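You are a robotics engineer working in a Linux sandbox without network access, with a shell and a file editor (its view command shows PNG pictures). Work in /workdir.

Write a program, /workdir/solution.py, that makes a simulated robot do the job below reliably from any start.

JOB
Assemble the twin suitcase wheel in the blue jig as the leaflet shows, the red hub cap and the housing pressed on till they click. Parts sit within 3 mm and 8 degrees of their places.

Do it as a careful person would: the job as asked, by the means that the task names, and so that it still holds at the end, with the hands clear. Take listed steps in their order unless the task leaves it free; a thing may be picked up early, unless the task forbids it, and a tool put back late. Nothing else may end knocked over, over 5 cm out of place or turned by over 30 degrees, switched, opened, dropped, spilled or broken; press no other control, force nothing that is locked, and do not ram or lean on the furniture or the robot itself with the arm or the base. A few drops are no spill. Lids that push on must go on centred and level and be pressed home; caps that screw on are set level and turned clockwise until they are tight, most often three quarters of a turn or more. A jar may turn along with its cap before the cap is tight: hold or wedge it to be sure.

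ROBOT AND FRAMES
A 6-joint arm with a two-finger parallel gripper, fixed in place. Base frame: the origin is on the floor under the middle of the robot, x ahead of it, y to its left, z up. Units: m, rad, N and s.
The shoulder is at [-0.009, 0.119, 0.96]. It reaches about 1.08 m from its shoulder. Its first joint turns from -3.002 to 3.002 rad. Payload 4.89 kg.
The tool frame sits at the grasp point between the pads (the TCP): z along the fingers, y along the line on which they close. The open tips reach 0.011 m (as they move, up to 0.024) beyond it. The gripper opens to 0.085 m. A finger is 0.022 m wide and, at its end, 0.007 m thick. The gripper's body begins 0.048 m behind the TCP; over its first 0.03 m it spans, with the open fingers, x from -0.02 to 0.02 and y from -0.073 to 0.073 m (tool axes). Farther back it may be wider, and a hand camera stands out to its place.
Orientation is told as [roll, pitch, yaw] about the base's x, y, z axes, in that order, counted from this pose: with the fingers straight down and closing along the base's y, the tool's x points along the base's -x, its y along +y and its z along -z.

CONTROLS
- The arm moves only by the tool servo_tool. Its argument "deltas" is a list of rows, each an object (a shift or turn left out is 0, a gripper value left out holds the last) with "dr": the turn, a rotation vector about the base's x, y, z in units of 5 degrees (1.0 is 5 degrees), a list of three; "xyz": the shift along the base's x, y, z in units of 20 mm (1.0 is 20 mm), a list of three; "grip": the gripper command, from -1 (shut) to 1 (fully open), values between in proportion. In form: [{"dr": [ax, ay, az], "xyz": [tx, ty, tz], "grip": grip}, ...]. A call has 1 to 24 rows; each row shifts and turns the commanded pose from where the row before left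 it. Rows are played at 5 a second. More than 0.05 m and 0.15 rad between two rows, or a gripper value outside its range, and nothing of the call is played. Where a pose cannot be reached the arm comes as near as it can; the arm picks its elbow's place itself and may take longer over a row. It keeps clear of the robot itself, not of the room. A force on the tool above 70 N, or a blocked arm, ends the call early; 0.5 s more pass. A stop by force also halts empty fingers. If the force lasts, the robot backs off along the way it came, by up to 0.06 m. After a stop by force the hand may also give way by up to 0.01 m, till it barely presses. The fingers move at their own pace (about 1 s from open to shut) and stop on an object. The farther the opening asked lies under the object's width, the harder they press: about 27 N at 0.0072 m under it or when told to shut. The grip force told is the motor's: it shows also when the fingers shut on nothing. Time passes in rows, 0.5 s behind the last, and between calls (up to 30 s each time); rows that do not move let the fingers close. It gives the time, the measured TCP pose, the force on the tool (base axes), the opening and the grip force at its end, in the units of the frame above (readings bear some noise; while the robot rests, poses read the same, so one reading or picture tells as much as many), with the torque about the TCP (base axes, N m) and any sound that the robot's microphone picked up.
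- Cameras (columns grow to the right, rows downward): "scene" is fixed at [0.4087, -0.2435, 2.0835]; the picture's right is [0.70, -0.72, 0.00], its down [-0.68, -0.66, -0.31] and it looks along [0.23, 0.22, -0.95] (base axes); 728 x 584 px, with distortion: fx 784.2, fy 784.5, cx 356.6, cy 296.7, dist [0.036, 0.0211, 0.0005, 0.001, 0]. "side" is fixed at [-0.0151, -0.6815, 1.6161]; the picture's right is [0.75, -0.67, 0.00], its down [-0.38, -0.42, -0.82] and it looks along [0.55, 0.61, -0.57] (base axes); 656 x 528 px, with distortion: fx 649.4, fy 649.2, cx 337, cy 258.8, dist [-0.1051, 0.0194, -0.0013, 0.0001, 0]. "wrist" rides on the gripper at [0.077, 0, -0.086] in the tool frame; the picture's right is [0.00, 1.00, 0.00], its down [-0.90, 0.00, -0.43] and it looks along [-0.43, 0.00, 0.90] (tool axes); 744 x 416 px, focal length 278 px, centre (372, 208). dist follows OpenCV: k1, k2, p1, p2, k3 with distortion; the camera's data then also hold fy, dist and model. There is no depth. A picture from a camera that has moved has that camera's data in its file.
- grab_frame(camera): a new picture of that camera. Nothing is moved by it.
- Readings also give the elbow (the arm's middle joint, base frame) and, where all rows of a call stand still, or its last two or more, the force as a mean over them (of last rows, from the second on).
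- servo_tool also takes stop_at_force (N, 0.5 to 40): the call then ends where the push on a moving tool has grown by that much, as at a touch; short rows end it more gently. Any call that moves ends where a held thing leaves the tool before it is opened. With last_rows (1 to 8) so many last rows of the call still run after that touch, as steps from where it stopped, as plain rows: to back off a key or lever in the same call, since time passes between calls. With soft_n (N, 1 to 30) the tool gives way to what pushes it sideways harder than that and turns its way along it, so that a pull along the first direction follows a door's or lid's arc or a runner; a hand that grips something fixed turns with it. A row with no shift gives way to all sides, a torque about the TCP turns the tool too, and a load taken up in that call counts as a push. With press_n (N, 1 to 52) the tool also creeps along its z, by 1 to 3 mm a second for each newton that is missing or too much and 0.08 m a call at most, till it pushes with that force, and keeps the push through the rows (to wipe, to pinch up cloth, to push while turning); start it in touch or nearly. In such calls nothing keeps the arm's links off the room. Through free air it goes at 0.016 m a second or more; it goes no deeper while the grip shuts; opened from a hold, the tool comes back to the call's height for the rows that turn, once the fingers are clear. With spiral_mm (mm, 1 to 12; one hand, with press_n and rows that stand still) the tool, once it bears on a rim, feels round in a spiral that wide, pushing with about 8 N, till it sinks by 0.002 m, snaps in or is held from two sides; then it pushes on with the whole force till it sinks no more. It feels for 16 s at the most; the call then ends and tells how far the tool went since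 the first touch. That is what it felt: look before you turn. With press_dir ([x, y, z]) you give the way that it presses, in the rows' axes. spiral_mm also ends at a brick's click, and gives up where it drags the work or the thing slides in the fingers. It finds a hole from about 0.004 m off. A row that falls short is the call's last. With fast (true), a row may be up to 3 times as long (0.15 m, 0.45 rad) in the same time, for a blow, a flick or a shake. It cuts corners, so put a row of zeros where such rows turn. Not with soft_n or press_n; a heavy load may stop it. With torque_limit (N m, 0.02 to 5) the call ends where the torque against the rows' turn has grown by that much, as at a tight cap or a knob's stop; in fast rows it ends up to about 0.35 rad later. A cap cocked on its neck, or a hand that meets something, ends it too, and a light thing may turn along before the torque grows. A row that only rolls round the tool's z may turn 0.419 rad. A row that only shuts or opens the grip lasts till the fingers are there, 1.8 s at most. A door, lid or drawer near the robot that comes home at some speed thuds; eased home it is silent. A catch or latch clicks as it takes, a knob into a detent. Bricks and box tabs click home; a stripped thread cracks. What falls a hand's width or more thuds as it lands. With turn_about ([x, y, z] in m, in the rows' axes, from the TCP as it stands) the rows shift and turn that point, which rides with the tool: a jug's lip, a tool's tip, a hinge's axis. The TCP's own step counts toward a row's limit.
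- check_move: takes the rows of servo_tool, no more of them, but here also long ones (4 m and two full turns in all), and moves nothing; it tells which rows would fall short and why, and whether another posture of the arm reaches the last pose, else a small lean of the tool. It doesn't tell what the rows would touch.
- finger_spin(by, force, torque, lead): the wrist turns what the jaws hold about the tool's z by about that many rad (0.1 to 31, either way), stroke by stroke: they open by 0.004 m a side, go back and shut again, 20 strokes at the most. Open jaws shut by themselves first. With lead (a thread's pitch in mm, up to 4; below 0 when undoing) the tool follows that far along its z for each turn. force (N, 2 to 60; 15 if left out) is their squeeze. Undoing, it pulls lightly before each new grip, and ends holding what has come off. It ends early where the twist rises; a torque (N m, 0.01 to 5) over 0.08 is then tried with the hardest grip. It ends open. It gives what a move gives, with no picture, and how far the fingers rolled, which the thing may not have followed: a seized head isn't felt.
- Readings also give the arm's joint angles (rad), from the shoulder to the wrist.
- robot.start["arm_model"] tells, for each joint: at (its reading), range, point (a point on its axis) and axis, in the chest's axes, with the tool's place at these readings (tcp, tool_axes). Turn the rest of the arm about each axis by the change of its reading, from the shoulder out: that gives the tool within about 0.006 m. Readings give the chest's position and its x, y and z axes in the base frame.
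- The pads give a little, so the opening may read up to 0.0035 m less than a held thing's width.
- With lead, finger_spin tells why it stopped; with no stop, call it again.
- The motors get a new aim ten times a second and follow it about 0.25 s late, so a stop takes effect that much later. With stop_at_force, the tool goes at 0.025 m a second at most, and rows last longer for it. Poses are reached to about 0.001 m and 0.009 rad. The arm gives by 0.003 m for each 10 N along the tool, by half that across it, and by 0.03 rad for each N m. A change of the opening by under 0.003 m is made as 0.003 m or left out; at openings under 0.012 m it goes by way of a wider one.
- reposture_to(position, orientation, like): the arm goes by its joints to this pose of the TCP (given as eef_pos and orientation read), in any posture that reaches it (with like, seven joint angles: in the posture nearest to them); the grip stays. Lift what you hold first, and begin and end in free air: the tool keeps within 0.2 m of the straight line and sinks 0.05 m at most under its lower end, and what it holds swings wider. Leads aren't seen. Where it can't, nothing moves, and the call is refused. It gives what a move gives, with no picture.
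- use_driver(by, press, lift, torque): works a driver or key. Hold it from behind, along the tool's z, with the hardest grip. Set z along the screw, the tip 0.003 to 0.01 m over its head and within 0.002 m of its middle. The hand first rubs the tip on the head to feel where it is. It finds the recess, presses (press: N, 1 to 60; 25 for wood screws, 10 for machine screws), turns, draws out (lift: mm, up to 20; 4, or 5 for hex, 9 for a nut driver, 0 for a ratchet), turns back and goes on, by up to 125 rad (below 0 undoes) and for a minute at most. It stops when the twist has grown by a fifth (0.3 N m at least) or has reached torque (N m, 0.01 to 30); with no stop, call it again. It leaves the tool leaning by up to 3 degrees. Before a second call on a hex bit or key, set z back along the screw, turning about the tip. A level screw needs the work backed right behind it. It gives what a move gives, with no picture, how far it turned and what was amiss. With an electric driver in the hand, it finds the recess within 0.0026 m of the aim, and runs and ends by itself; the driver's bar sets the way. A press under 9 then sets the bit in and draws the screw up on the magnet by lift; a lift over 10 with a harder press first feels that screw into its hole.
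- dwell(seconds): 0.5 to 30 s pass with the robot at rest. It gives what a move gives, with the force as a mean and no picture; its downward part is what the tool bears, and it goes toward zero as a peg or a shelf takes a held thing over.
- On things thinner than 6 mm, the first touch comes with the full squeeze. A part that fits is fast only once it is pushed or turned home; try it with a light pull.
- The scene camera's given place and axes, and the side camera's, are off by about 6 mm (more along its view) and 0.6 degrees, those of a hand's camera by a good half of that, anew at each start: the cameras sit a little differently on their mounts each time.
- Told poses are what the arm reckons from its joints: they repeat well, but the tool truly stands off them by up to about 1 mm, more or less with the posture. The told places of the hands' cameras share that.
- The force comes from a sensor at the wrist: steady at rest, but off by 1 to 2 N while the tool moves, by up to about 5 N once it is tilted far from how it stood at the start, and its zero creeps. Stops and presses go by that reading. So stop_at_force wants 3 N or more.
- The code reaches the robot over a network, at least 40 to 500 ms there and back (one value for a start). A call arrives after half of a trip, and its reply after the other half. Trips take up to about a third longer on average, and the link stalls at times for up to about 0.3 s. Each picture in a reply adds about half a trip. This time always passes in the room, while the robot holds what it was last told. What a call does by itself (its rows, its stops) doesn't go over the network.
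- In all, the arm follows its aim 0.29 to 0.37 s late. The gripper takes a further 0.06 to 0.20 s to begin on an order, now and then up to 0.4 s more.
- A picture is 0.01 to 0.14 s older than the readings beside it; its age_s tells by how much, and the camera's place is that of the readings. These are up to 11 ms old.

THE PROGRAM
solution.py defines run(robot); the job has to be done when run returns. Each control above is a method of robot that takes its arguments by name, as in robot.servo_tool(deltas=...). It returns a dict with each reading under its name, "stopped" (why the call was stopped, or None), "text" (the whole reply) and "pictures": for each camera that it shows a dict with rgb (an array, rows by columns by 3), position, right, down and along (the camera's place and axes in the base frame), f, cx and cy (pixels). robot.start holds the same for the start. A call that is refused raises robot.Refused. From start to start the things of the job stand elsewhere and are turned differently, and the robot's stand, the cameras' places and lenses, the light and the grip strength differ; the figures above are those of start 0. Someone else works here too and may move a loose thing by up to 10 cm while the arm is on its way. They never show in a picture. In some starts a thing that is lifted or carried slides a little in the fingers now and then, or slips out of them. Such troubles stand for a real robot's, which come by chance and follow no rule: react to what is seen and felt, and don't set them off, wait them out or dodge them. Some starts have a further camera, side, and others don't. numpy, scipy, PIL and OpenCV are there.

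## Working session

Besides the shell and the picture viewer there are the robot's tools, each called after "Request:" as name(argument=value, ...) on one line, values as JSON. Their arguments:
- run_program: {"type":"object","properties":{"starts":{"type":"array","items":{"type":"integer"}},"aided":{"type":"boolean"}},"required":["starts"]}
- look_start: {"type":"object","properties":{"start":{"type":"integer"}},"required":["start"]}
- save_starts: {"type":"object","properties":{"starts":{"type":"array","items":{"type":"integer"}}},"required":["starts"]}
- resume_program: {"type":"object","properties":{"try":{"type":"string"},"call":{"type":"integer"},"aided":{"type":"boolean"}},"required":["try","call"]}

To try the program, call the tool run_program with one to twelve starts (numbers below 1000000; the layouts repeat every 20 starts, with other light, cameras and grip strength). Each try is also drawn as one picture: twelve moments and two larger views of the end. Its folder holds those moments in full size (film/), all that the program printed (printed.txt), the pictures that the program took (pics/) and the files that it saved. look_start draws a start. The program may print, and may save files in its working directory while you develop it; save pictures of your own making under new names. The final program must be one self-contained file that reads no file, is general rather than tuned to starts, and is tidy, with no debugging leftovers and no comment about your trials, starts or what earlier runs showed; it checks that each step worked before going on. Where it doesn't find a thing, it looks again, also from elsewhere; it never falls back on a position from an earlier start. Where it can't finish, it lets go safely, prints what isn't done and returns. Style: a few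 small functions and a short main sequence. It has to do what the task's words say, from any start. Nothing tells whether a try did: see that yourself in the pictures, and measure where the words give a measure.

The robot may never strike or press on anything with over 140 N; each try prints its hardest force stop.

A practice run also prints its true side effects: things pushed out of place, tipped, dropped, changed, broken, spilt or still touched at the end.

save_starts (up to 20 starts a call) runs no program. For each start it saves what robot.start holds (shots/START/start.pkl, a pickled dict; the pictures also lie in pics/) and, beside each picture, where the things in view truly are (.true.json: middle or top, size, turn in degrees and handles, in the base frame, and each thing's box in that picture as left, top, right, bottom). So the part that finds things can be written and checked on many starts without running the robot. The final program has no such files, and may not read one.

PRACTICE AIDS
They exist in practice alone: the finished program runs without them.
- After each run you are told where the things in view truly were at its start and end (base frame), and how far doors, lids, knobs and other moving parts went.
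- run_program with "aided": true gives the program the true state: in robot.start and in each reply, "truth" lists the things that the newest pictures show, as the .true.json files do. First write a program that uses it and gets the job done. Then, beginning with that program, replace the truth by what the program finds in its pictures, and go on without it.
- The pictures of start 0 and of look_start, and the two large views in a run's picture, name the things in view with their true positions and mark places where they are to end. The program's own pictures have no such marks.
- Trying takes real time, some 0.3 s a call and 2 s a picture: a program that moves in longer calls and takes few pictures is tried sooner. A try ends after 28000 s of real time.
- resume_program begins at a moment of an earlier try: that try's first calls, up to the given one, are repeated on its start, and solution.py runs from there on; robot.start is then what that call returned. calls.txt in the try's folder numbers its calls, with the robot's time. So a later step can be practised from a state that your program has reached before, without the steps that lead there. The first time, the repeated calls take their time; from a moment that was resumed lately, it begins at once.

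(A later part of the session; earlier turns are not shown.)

View /workdir/view/scenes0.png

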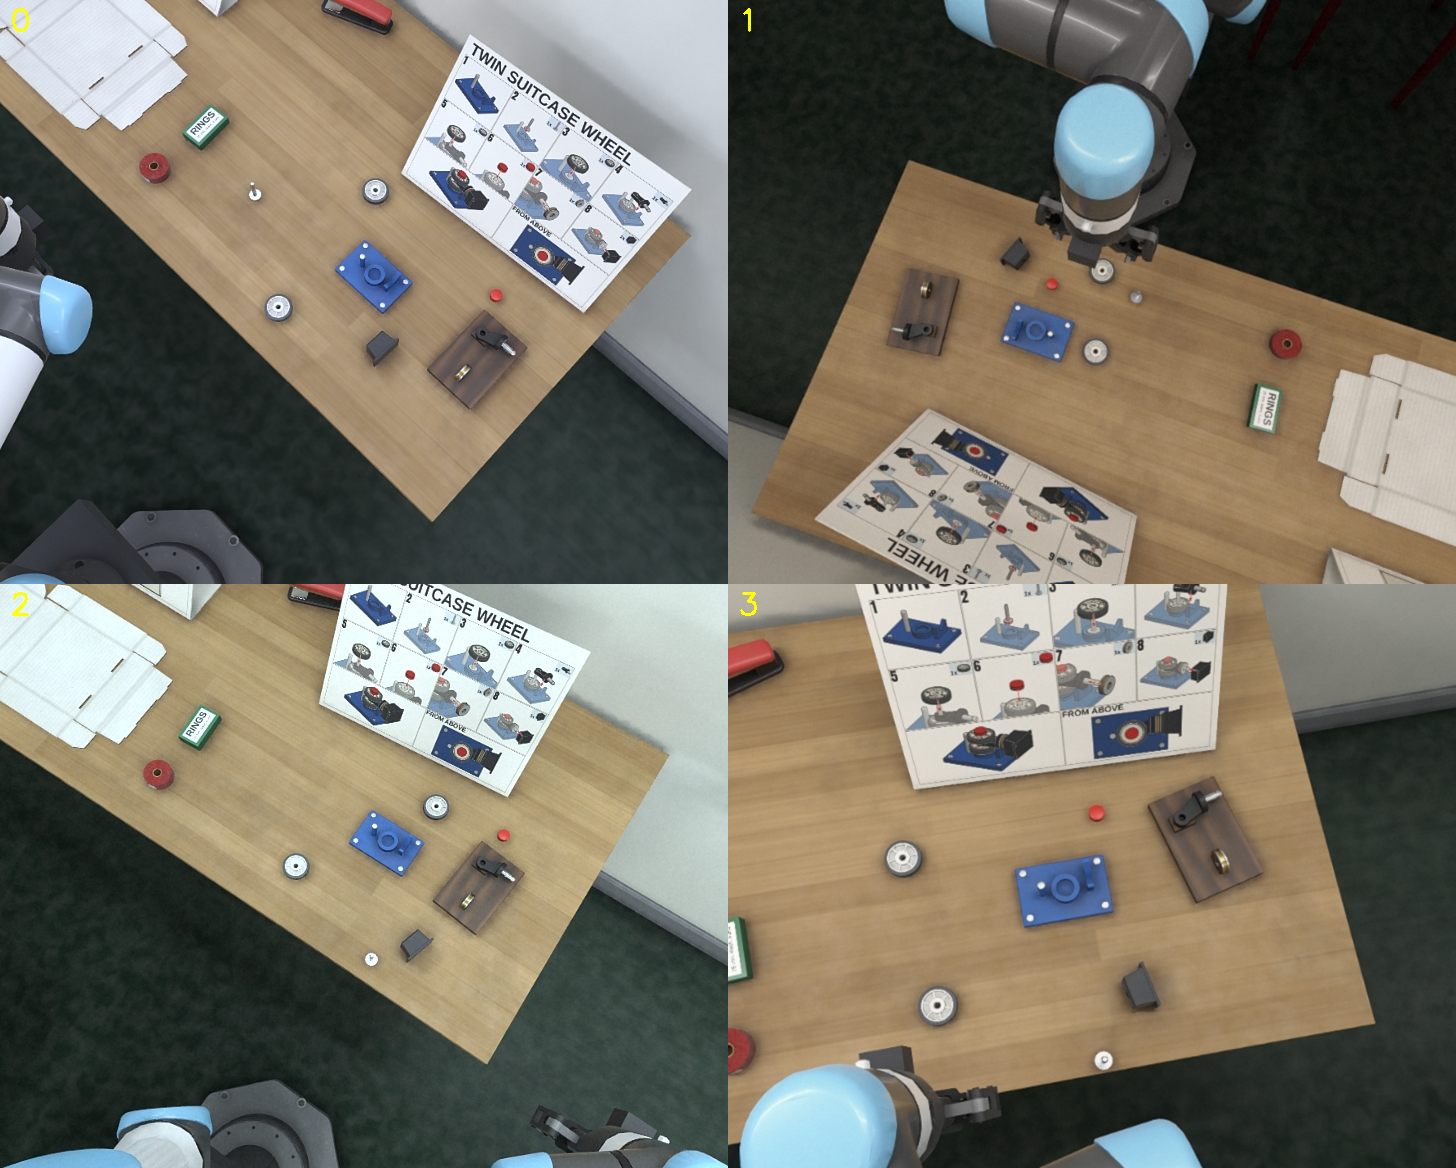

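View /workdir/view/scenes1.png

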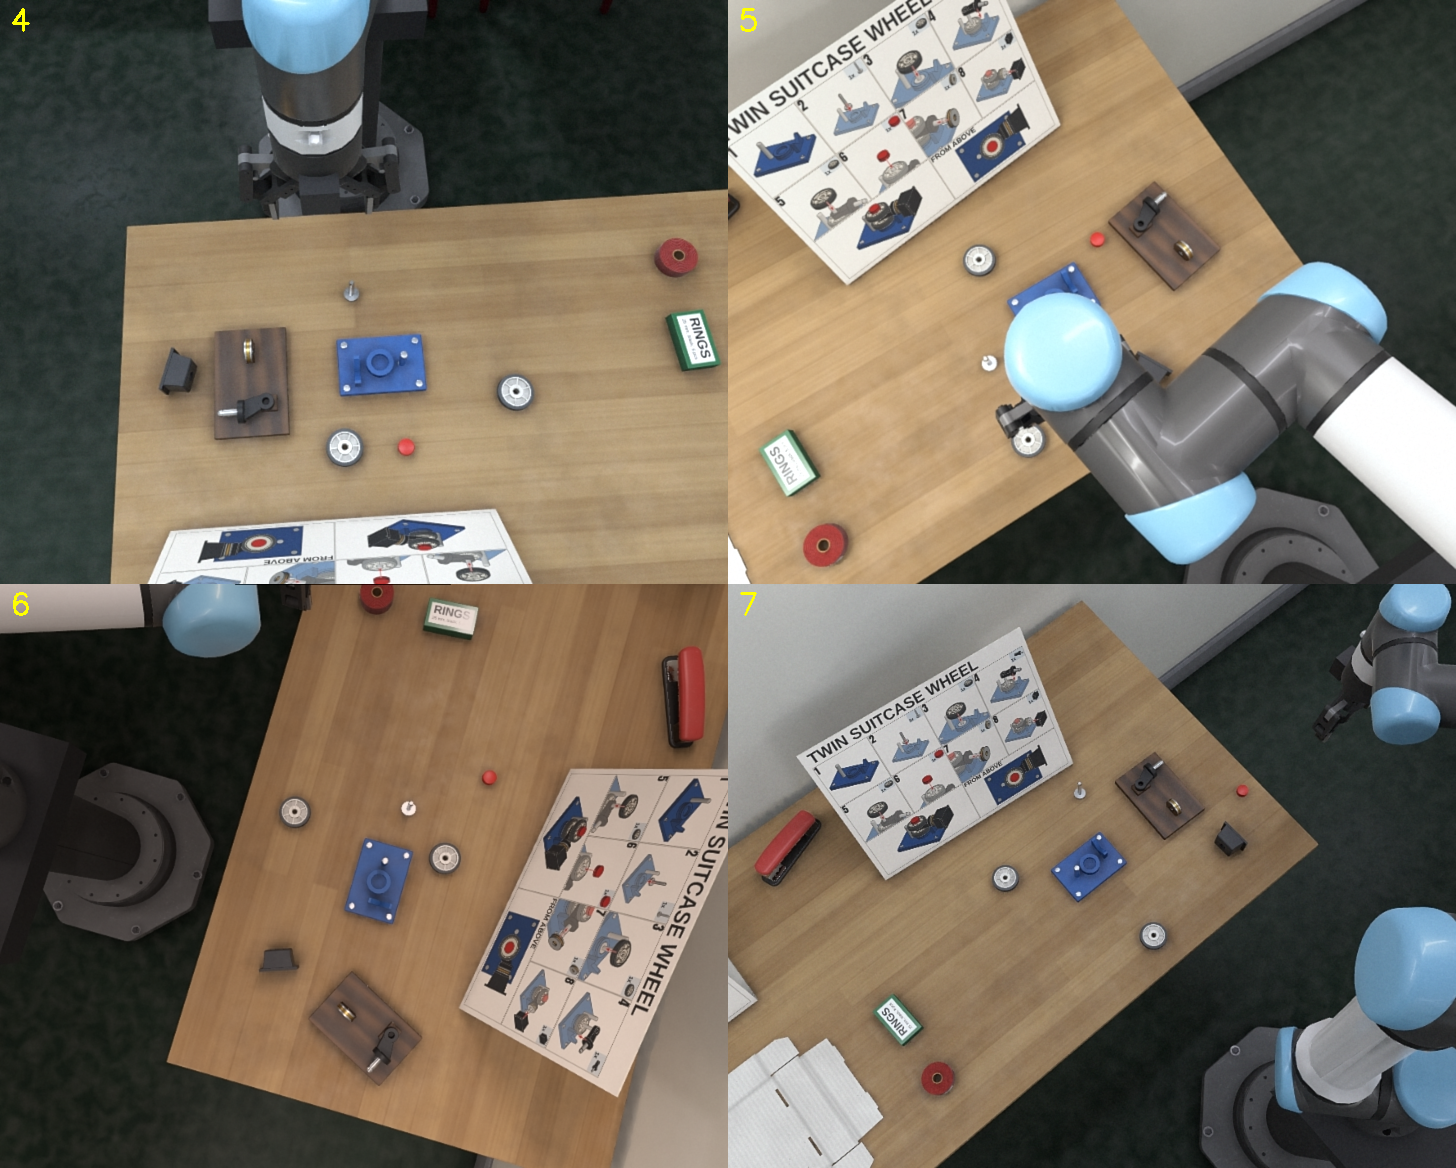

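View /workdir/view/scenes3.png

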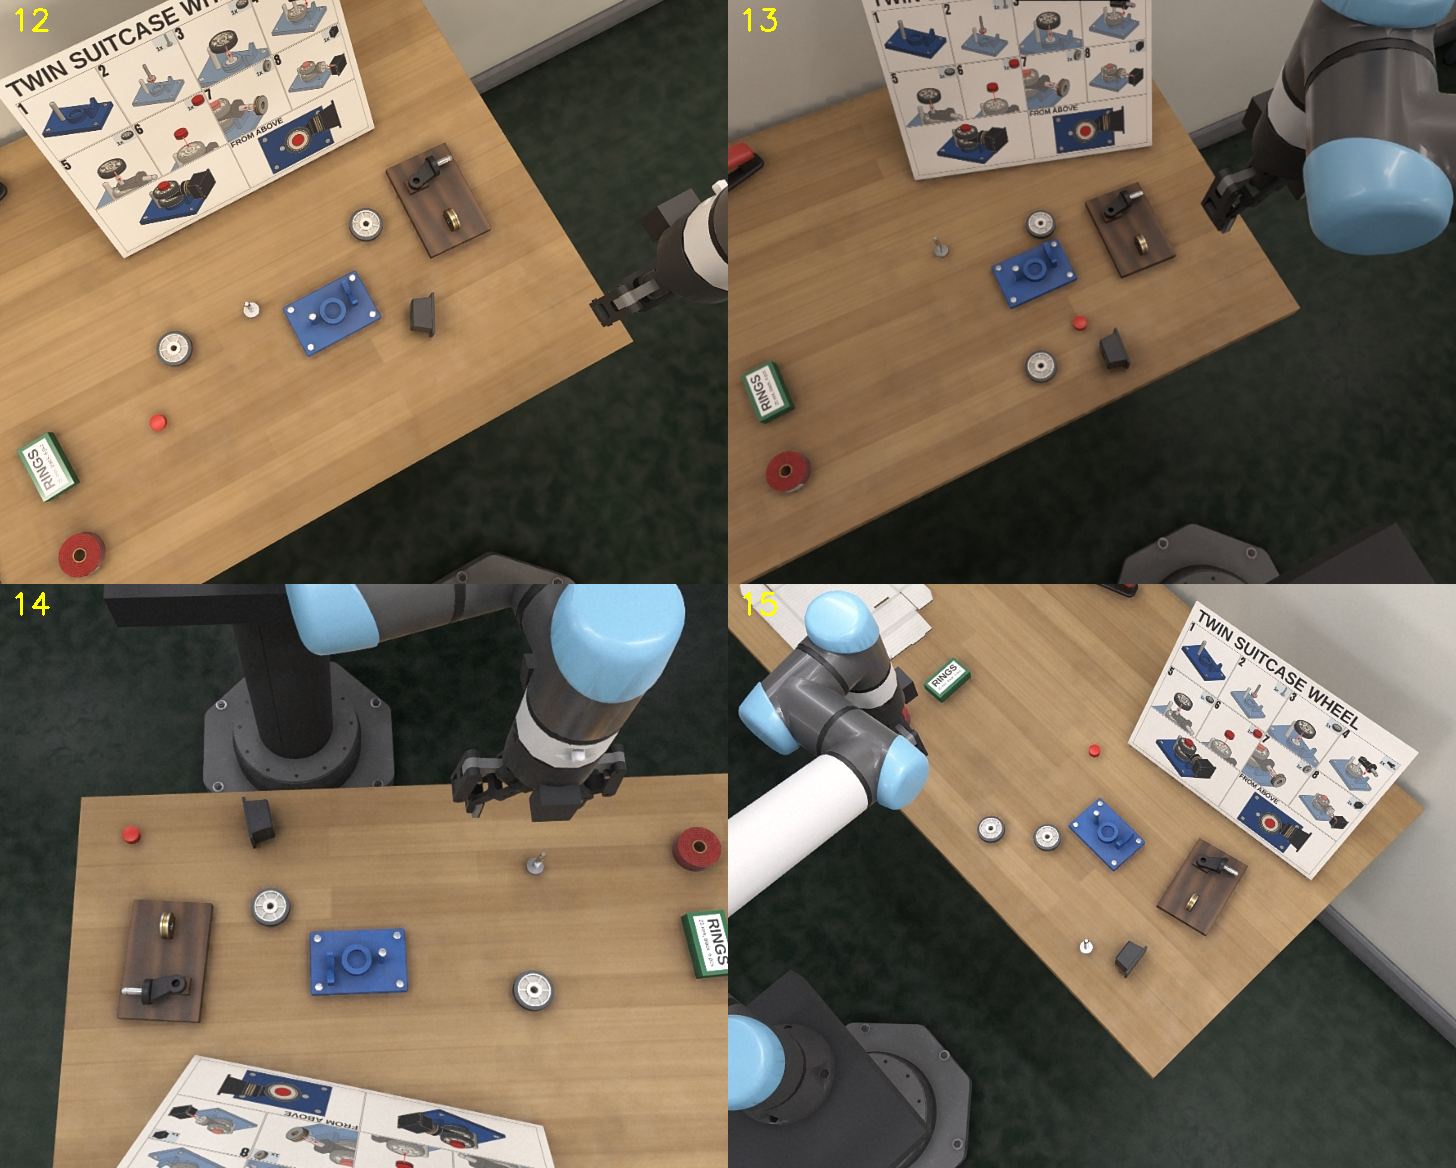

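```bash
cd /workdir && cat > dev/base.py <<'EOF'
import numpy as np, cv2, pickle, os
from scipy.spatial.transform import Rotation as Rot
R0 = np.diag([-1.0, 1.0, -1.0])
def rot_of(r): return Rot.from_euler('xyz', r['orientation']).as_matrix() @ R0
def ori(yaw=0, pitch=0, roll=0):
    return Rot.from_euler('xyz', np.radians([roll, pitch, yaw])).as_matrix() @ R0
class Arm:
    def __init__(s, robot):
        s.robot = robot; s.r = robot.start; s.n = 0
    @property
    def p(s): return np.array(s.r['eef_pos'])
    @property
    def R(s): return rot_of(s.r)
    def go(s, p, R=None, grip=None, step=0.04, **kw):
        R = s.R if R is None else R
        d = np.array(p) - s.p; w = Rot.from_matrix(R @ s.R.T).as_rotvec()
        n = int(max(1, np.ceil(np.linalg.norm(d) / step), np.ceil(np.linalg.norm(w) / 0.14)))
        row = {'xyz': list(d / n / 0.02), 'dr': list(w / n / np.radians(5))}
        if grip is not None: row['grip'] = grip
        while n > 0:
            k = min(n, 24); n -= k
            s.r = s.robot.servo_tool(deltas=[row] * k, **kw)
            if s.r['stopped']: print('stopped', s.r['stopped']); break
        return s.r
    def shot(s, name, cam='wrist'):
        r = s.robot.grab_frame(camera=cam)
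        pic = r['pictures'][cam]
        pic = dict(pic); pic['eef'] = s.p; pic['R'] = s.R
        pickle.dump(pic, open(f'{name}.pkl', 'wb'))
        return r
EOF
cat dev/base.py > solution.py; cat >> solution.py <<'EOF'
def run(robot):
    a = Arm(robot)
    print(os.getcwd(), os.listdir('.'), os.path.exists('/workdir/dev/base.py'))
    print([m for m in dir(robot) if not m.startswith('_')])
    print(robot.start.get('truth'))
    R = ori(pitch=-40)
    for k, (y, z) in enumerate([(0.1, 0.93), (0, 0.93), (-0.1, 0.93), (-0.1, 0.86), (0, 0.86), (0.1, 0.86)]):
        x = 0.856 + (z - 0.74) * 0.47
        look = np.array([x, y, z])
        along = R @ np.array([-0.43, 0, 0.903])
        cam = look - along * 0.17
        p = cam - R @ np.array([0.077, 0, -0.086])
        r = a.go(p, R)
        print(p, r['text'], list(r.keys()), list(r['pictures'].keys()))
        r = a.shot(f'leaf{k}')
        print(r['text'], list(r.keys()))
EOF
```

```text
(no output)
```

Request:
run_program(starts=[8], aided=true)

```text
start 8: the program ran to its end; ended at 9 s after 12 calls; force stops 0; side effects: none; picture: runs/002_start8/film.png
truly, at the start (base frame, m): axle pin middle [0.799, -0.059, 0.766], turned 102.0 degrees; suitcase wheel middle [0.667, 0.097, 0.746], turned 117.0 degrees; suitcase wheel middle [0.714, -0.14, 0.746], turned 142.0 degrees; wheel fork middle [0.784, -0.286, 0.768], turned -15.0 degrees; thrust bearing middle [0.706, -0.26, 0.763], turned -15.0 degrees; hub cap middle [0.488, -0.187, 0.746], turned -166.0 degrees; wheel housing middle [0.569, -0.107, 0.76], turned 28.0 degrees; packet of rings middle [0.665, 0.4, 0.75], turned 4.0 degrees; leaflet middle [0.952, -0.001, 0.873], turned -91.0 degrees; roll of webbing middle [0.54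, 0.405, 0.75], turned -90.0 degrees
truly, at the end (base frame, m): axle pin middle [0.799, -0.059, 0.766], turned 102.0 degrees; suitcase wheel middle [0.667, 0.097, 0.746], turned 117.0 degrees; suitcase wheel middle [0.714, -0.14, 0.746], turned 142.0 degrees; wheel fork middle [0.784, -0.286, 0.768], turned -15.0 degrees; thrust bearing middle [0.706, -0.26, 0.763], turned -15.0 degrees; hub cap middle [0.488, -0.187, 0.746], turned -166.0 degrees; wheel housing middle [0.569, -0.107, 0.76], turned 28.0 degrees; leaflet middle [0.952, -0.001, 0.873], turned -91.0 degrees; stapler arm middle [1.05, 0.369, 0.781], turned to -0.0 degrees (shut 0.0, open 9.0); stapler middle [1.05, 0.37, 0.756], turned -70.0 degrees; packet of rings middle [0.665, 0.4, 0.75], turned 4.0 degrees; fork rest middle [0.745, -0.271, 0.751], turned -105.0 degrees
truly, parts that move: stapler arm turns from 0 (shut) to 9 (open) degrees: -0 at the start, -0 to -0 on the way, -0 at the end
, "joints allow a turn about the tool's z of", 'chest position', 'chest axes', 'truth', 'pictures'] []
taken ['stopped', 'text', 'taken', 'truth', 'pictures']
[ 0.87199298 -0.1         0.91422253] time_s: 6.3
eef_pos: [0.8714, -0.1003, 0.914]
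orientation: [-0.002, -0.7, -0.002]
ft_force: [-0.5, 0.3, 1.3]
ft_torque: [-0.06, 0.09, -0.03]
gripper_width: 0.0853
grasp_force: 0.1
joint angles: [-0.354, 0.688, 0.0, 1.578, 2.936, 1.347, -0.274]
elbow: [0.3159, -0.087, 1.2879]
joints allow a turn about the tool's z of: [3.316, -2.793]
chest position: [0.0, 0.0001, 0.9601]
chest axes: [[1.0, 0.0, -0.0001], [0.0, 1.0, 0.0], [0.0001, 0.0, 1.0]] ['stopped', 'text', 'time_s', 'eef_pos', 'orientation', 'ft_force', 'ft_torque', 'gripper_width', 'grasp_force', 'joint angles', 'elbow', "joints allow a turn about the tool's z of", 'chest position', 'chest axes', 'truth', 'pictures'] []
taken ['stopped', 'text', 'taken', 'truth', 'pictures']
[0.87199298 0.         0.91422253] time_s: 7.7
eef_pos: [0.8722, 0.0003, 0.9144]
orientation: [0.004, -0.688, -0.005]
ft_force: [0.3, 0.3, 1.2]
ft_torque: [-0.02, 0.14, -0.01]
gripper_width: 0.0853
grasp_force: 0.1
joint angles: [-0.204, 0.679, 0.0, 1.59, 2.946, 1.443, -0.154]
elbow: [0.3231, -0.047, 1.2909]
joints allow a turn about the tool's z of: [3.142, -2.793]
chest position: [-0.0001, 0.0002, 0.9601]
chest axes: [[1.0, 0.0001, 0.0], [-0.0001, 1.0, -0.0001], [0.0, 0.0001, 1.0]] ['stopped', 'text', 'time_s', 'eef_pos', 'orientation', 'ft_force', 'ft_torque', 'gripper_width', 'grasp_force', 'joint angles', 'elbow', "joints allow a turn about the tool's z of", 'chest position', 'chest axes', 'truth', 'pictures'] []
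taken ['stopped', 'text', 'taken', 'truth', 'pictures']
[0.87199298 0.1        0.91422253] time_s: 9.1
eef_pos: [0.8726, 0.1004, 0.9145]
orientation: [-0.004, -0.698, 0.007]
ft_force: [-0.6, 0.2, 0.5]
ft_torque: [-0.05, -0.03, -0.04]
gripper_width: 0.0853
grasp_force: 0.0
joint angles: [-0.052, 0.696, 0.0, 1.567, 2.962, 1.538, -0.045]
elbow: [0.3329, -0.0071, 1.286]
joints allow a turn about the tool's z of: [2.967, -2.967]
chest position: [-0.0001, 0.0001, 0.9601]
chest axes: [[1.0, 0.0001, 0.0], [-0.0001, 1.0, 0.0], [0.0, 0.0, 1.0]] ['stopped', 'text', 'time_s', 'eef_pos', 'orientation', 'ft_force', 'ft_torque', 'gripper_width', 'grasp_force', 'joint angles', 'elbow', "joints allow a turn about the tool's z of", 'chest position', 'chest axes', 'truth', 'pictures'] []
taken ['stopped', 'text', 'taken', 'truth', 'pictures']
```

```bash
cd /workdir && ls -R runs/002_start8; head -c 3500 runs/002_start8/printed.txt; cat runs/002_start8/calls.txt
```

```text
runs/002_start8:
calls.txt
film
film.png
leaf0.pkl
leaf1.pkl
leaf2.pkl
leaf3.pkl
leaf4.pkl
leaf5.pkl
pics
printed.txt
solution.py

runs/002_start8/film:
00_0s.png
01_0s.png
02_0s.png
03_5s.png
04_5s.png
05_5s.png
06_5s.png
07_5s.png
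08_5s.png
09_9s.png
10_9s.png
11_9s.png

runs/002_start8/pics:
000_scene.json
000_scene.png
000_side.json
000_side.png
000_wrist.json
000_wrist.png
002_wrist.json
002_wrist.png
004_wrist.json
004_wrist.png
007_wrist.json
007_wrist.png
009_wrist.json
009_wrist.png
011_wrist.json
011_wrist.png
013_wrist.json
013_wrist.png
/workdir/runs/002_start8 ['.link', 'solution.py', 'printed.txt', 'pics'] True
['Refused', 'start']
[{'name': 'axle pin', 'centre': [0.799, -0.059, 0.766], 'size': [0.022, 0.022, 0.052], 'yaw': 102.0, 'tilt': 0, 'foot_top_z': [0.74, 0.792]}, {'name': 'suitcase wheel', 'centre': [0.667, 0.097, 0.746], 'size': [0.049, 0.049, 0.013], 'yaw': 117.0, 'tilt': 0, 'foot_top_z': [0.74, 0.753]}, {'name': 'suitcase wheel', 'centre': [0.714, -0.14, 0.746], 'size': [0.049, 0.049, 0.013], 'yaw': 142.0, 'tilt': 0, 'foot_top_z': [0.74, 0.753]}, {'name': 'wheel fork', 'centre': [0.784, -0.286, 0.768], 'size': [0.037, 0.032, 0.074], 'yaw': -15.0, 'tilt': 90, 'foot_top_z': [0.752, 0.784]}, {'name': 'thrust bearing', 'centre': [0.706, -0.26, 0.763], 'size': [0.033, 0.033, 0.01], 'yaw': -15.0, 'tilt': 90, 'foot_top_z': [0.746, 0.779]}, {'name': 'hub cap', 'centre': [0.488, -0.187, 0.746], 'size': [0.022, 0.022, 0.011], 'yaw': -166.0, 'tilt': 0, 'foot_top_z': [0.74, 0.751]}, {'name': 'wheel housing', 'centre': [0.569, -0.107, 0.76], 'size': [0.058, 0.04, 0.032], 'yaw': 28.0, 'tilt': 90, 'foot_top_z': [0.74, 0.78]}, {'name': 'packet of rings', 'centre': [0.665, 0.4, 0.75], 'size': [0.08, 0.046, 0.02], 'yaw': 4.0, 'tilt': 0, 'foot_top_z': [0.74, 0.76]}, {'name': 'leaflet', 'centre': [0.952, -0.001, 0.873], 'size': [0.42, 0.193, 0.265], 'yaw': -91.0, 'tilt': 0, 'foot_top_z': [0.74, 1.005]}, {'name': 'roll of webbing', 'centre': [0.54, 0.405, 0.75], 'size': [0.052, 0.052, 0.02], 'yaw':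 -90.0, 'tilt': 0, 'foot_top_z': [0.74, 0.76]}]
[0.90489298 0.1        0.98422253] time_s: 2.3
eef_pos: [0.9046, 0.0996, 0.9845]
orientation: [-0.002, -0.693, -0.002]
ft_force: [-0.6, -0.3, 1.3]
ft_torque: [0.02, 0.08, 0.02]
gripper_width: 0.0853
grasp_force: 0.0
joint angles: [-0.049, 0.667, 0.0, 1.401, 2.761, 1.543, -0.037]
elbow: [0.3231, -0.0059, 1.2941]
joints allow a turn about the tool's z of: [2.967, -2.967]
chest position: [-0.0001, 0.0001, 0.9601]
chest axes: [[1.0, 0.0, 0.0], [0.0, 1.0, 0.0], [0.0, 0.0, 1.0]] ['stopped', 'text', 'time_s', 'eef_pos', 'orientation', 'ft_force', 'ft_torque', 'gripper_width', 'grasp_force', 'joint angles', 'elbow', "joints allow a turn about the tool's z of", 'chest position', 'chest axes', 'truth', 'pictures'] []
taken ['stopped', 'text', 'taken', 'truth', 'pictures']
[0.90489298 0.         0.98422253] time_s: 3.7
eef_pos: [0.9049, -0.0006, 0.9844]
orientation: [0.003, -0.707, 0.005]
ft_force: [-0.2, 0.3, 0.9]
ft_torque: [-0.05, 0.07, -0.03]
gripper_width: 0.0853
grasp_force: 0.0
joint angles: [-0.199, 0.649, 0.0, 1.438, 2.782, 1.435, -0.157]
elbow: [0.313, -0.044, 1.2979]
joints allow a turn about the tool's z of: [3.142, -2.793]
chest position: [-0.0001, 0.0001, 0.9601]
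chest axes: [[1.0, -0.0001, 0.0], [0.0001, 1.0, 0.0], [0.0, 0.0, 1.0]] ['stopped', 'text', 'time_s', 'eef_pos', 'orientation', 'ft_force', 'ft_torque', 'gripper_width', 'grasp_force', 'joint angles', 'elbow', "joints allow a turn about the tool's z of", 'chest position', 'chest axes', 'truth', 'pictures'] []
taken ['stopped', 'text', 'taken', 'truth', 'pictures']
[ 0.90489298 -0.1         0.98422253] time_s: 5.1
eef_pos: [0.9052, -0.0993, 0.9838]
orientation: [0.0, -0.698, -0.002]
ft_force: [-0.4, 0.1, 0.6]
ft_torque: [-0.05, 0.03, -0.02]
gripper_width: 0.0853
grasp_force: 0.1
joint angles: [-0.337, 0.661, 0.0, 1.408, 2.74, 1.358, -0.26]
elbow: [0.309, -0.08, 1.2951]
joints allow a turn about the tool's z of: [3.316, -2.793]
chest position: [-0.0001, -0.0, 0.9601]
chest axes1 2.3 s servo_tool
2 2.4 s grab_frame
3 3.7 s servo_tool
4 3.8 s grab_frame
5 5.1 s servo_tool
6 5.2 s grab_frame
7 6.3 s servo_tool
8 6.3 s grab_frame
9 7.7 s servo_tool
10 7.8 s grab_frame
11 9.1 s servo_tool
12 9.1 s grab_frame
```

View /workdir/runs/002_start8/film.png

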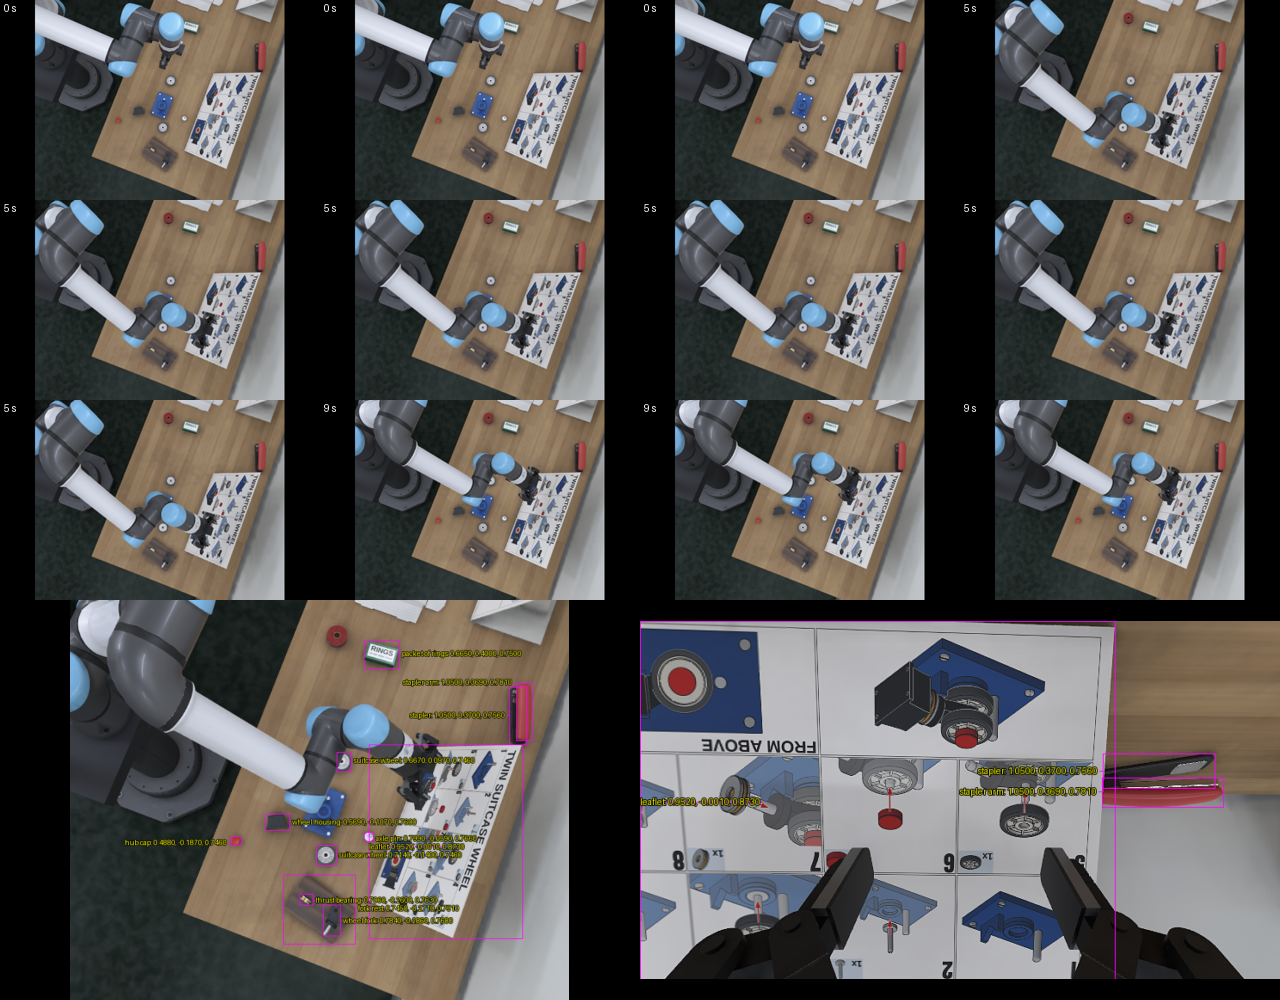

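```bash
cd /workdir && python3 -c "
import cv2,numpy as np
for n,f in (('a','002'),('b','007'),('c','009'),('d','013')):
    im=cv2.imread(f'runs/002_start8/pics/{f}_wrist.png')[::-1,::-1]
    cv2.imwrite(f'view/leaf_{n}.png',cv2.resize(im,None,fx=2,fy=2,interpolation=cv2.INTER_CUBIC))
"
```

```text
(no output)
```

View /workdir/view/leaf_a.png

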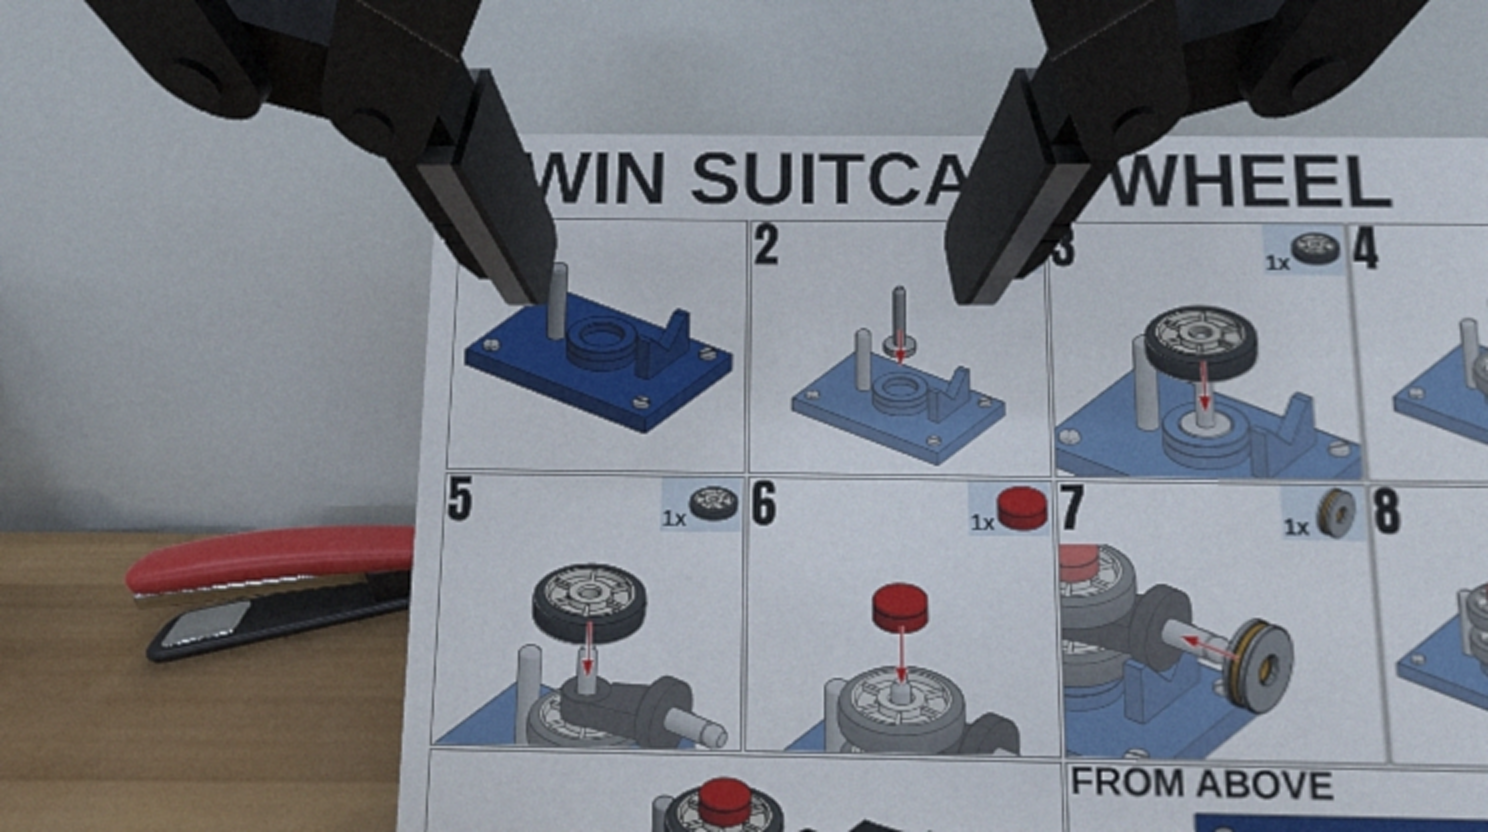

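View /workdir/view/leaf_b.png

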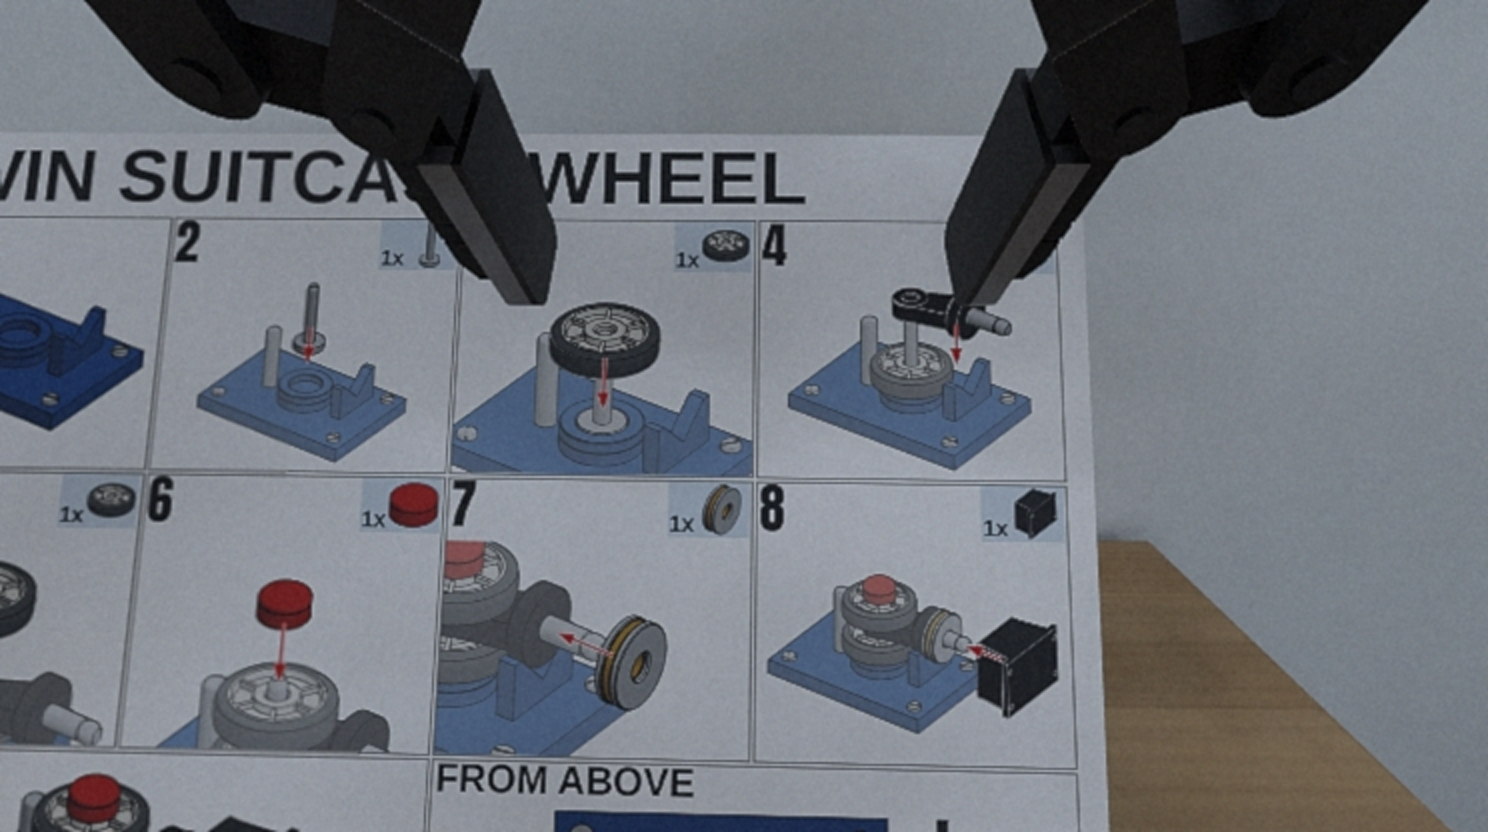

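View /workdir/view/leaf_c.png

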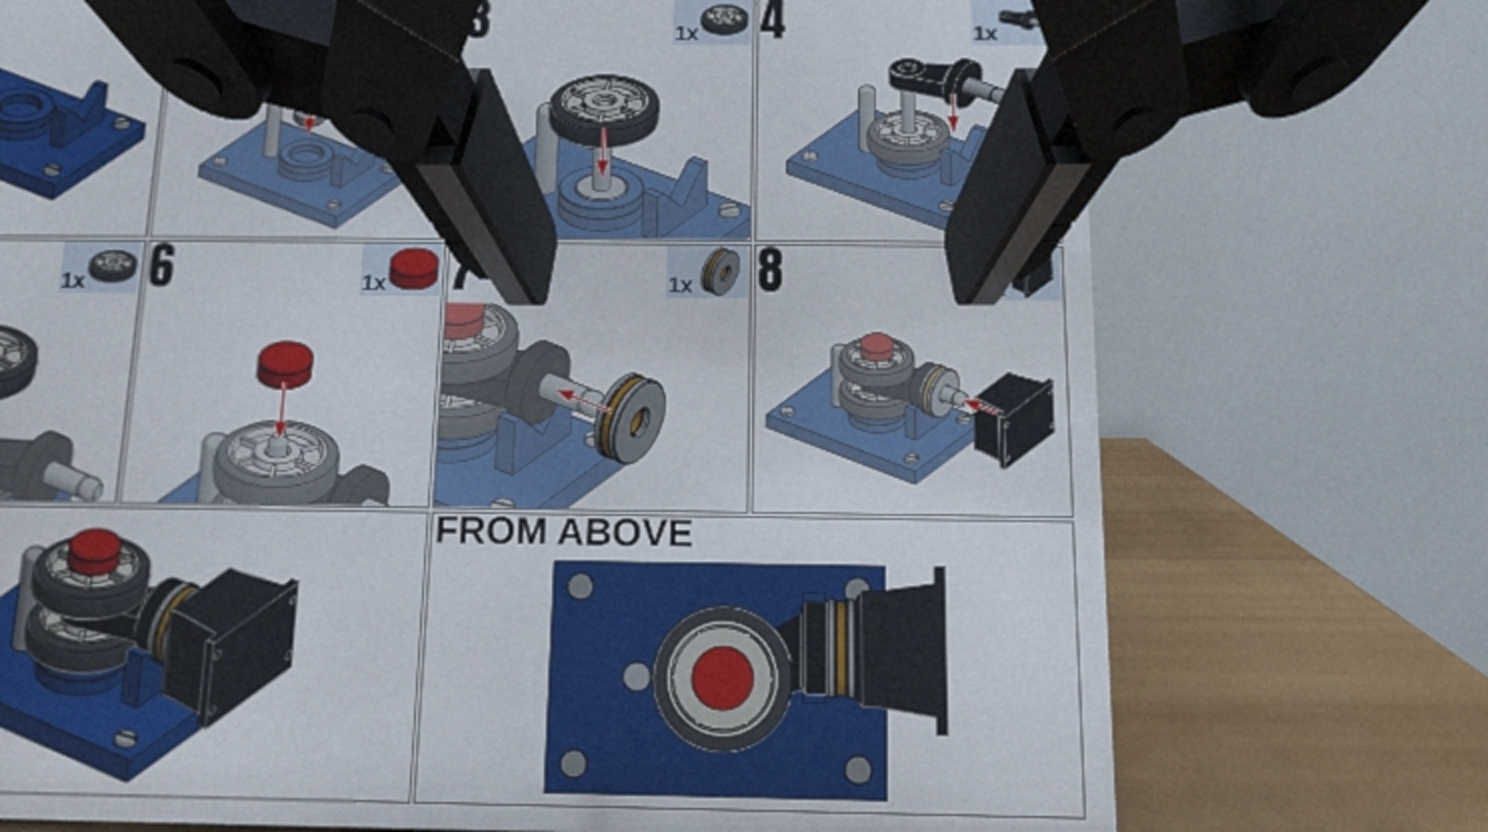

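```bash
cd /workdir && cat >> dev/base.py <<'EOF'
CAM = np.array([0.077, 0, -0.086]); ALONG = np.array([-0.43, 0, 0.903])
def project(pic, P):
    P = np.atleast_2d(P) - pic['position']
    x, y, z = P @ pic['right'], P @ pic['down'], P @ pic['along']
    x, y = x / z, y / z
    if 'dist' in pic:
        k1, k2, p1, p2, k3 = pic['dist']; r2 = x * x + y * y
        s = 1 + r2 * (k1 + r2 * (k2 + r2 * k3))
        x, y = x * s + 2 * p1 * x * y + p2 * (r2 + 2 * x * x), y * s + p1 * (r2 + 2 * y * y) + 2 * p2 * x * y
    return np.c_[pic['cx'] + pic['f'] * x, pic['cy'] + pic.get('fy', pic['f']) * y]
def rays(pic, uv):
    uv = np.atleast_2d(np.array(uv, float))
    K = np.array([[pic['f'], 0, pic['cx']], [0, pic.get('fy', pic['f']), pic['cy']], [0, 0, 1]])
    n = cv2.undistortPoints(uv[:, None], K, np.array(pic.get('dist', np.zeros(5)), float))[:, 0]
    return n[:, :1] * pic['right'] + n[:, 1:] * pic['down'] + pic['along']
def on_plane(pic, uv, z):
    d = rays(pic, uv)
    return pic['position'] + d * ((z - pic['position'][2]) / d[:, 2])[:, None]
EOF
python3 -c "
import sys; sys.path.insert(0,'dev')
from base import *
for s in range(20):
    pic=pickle.load(open(f'shots/{s}/start.pkl','rb'))['pictures']['side']
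    im=pic['rgb'].astype(int)
    m=((im[...,2]-im[...,0]>35)&(im[...,2]-im[...,1]>25)).astype(np.uint8)
    n,l,st,c=cv2.connectedComponentsWithStats(m)
    out=[]
    for i in range(1,n):
        if st[i,4]<200: continue
        v,u=np.nonzero(l==i); P=on_plane(pic,np.c_[u,v],0.75)
        r=cv2.minAreaRect(P[:,:2].astype(np.float32))
        if r[0][0]<0.85 and 0.07<min(r[1]) and max(r[1])<0.16: out.append((np.round(r[0],3),np.round(r[1],3),round(r[2])))
    print(s,out)
"
cat dev/base.py > solution.py; cat >> solution.py <<'EOF'
def view(a, name, look, yaw, pitch, dist):
    R = ori(yaw=yaw, pitch=pitch)
    p = np.array(look) - R @ ALONG * dist - R @ CAM
    hi = a.p.copy(); hi[2] = max(0.88, hi[2])
    a.go(hi); a.go([p[0], p[1], max(p[2], 0.88)], R); a.go(p, R); a.go(p, R)
    print(name, p.round(3), a.p.round(3), a.r['joint angles'])
    a.shot(name)
def run(robot):
    a = Arm(robot)
    T = {t['name']: np.array(t['centre']) for t in robot.start['truth']}
    pic = robot.start['pictures']['side']; im = pic['rgb'].astype(int)
    m = ((im[...,2]-im[...,0]>35)&(im[...,2]-im[...,1]>25)).astype(np.uint8)
    n,l,st,c = cv2.connectedComponentsWithStats(m)
    for i in range(1,n):
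        if st[i,4]<200: continue
        v,u=np.nonzero(l==i); P=on_plane(pic,np.c_[u,v],0.75)
        r=cv2.minAreaRect(P[:,:2].astype(np.float32))
        if r[0][0]<0.85 and 0.07<min(r[1]) and max(r[1])<0.16: T['jig'] = np.array([*r[0], 0.765])
    print(T)
    for nm, key in (('jig','jig'),('pin','axle pin'),('wheel','suitcase wheel'),('fork','wheel fork'),('bear','thrust bearing'),('cap','hub cap'),('house','wheel housing')):
        for k,(yaw,pitch,dist) in enumerate([(0,25,0.16),(0,-25,0.125),(90,-25,0.125),(-90,-25,0.125),(45,-25,0.125),(-45,-25,0.125)]):
            if nm=='jig': dist+=0.015
            view(a, f'{nm}{k}', T[key], yaw, pitch, dist)
EOF
```

```text
0 [(array([0.779, 0.061]), array([0.094, 0.122]), 0)]
1 [(array([0.728, 0.012]), array([0.079, 0.124]), 0)]
2 [(array([0.775, 0.11 ]), array([0.082, 0.12 ]), 0)]
3 [(array([0.716, 0.055]), array([0.082, 0.124]), 1)]
4 [(array([0.72 , 0.016]), array([0.094, 0.124]), 1)]
5 [(array([0.72 , 0.161]), array([0.123, 0.078]), 90)]
6 [(array([0.673, 0.057]), array([0.091, 0.118]), 0)]
7 [(array([-0.021, -0.357]), array([0.079, 0.135]), 54), (array([0.67 , 0.103]), array([0.079, 0.13 ]), 0)]
8 [(array([ 0.66 , -0.044]), array([0.12 , 0.085]), 89)]
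9 [(array([0.671, 0.055]), array([0.086, 0.122]), 0)]
10 [(array([ 0.77 , -0.041]), array([0.082, 0.123]), 0)]
11 [(array([0.736, 0.009]), array([0.126, 0.093]), 90)]
12 [(array([0.773, 0.021]), array([0.082, 0.126]), 0)]
13 [(array([0.721, 0.06 ]), array([0.079, 0.122]), 0)]
14 [(array([0.686, 0.106]), array([0.105, 0.121]), 0)]
15 [(array([ 0.72 , -0.034]), array([0.084, 0.123]), 1)]
16 [(array([0.762, 0.101]), array([0.094, 0.12 ]), 0)]
17 [(array([0.678, 0.025]), array([0.124, 0.087]), 90)]
18 [(array([0.667, 0.11 ]), array([0.122, 0.079]), 90)]
19 [(array([0.677, 0.112]), array([0.101, 0.128]), 0)]
```

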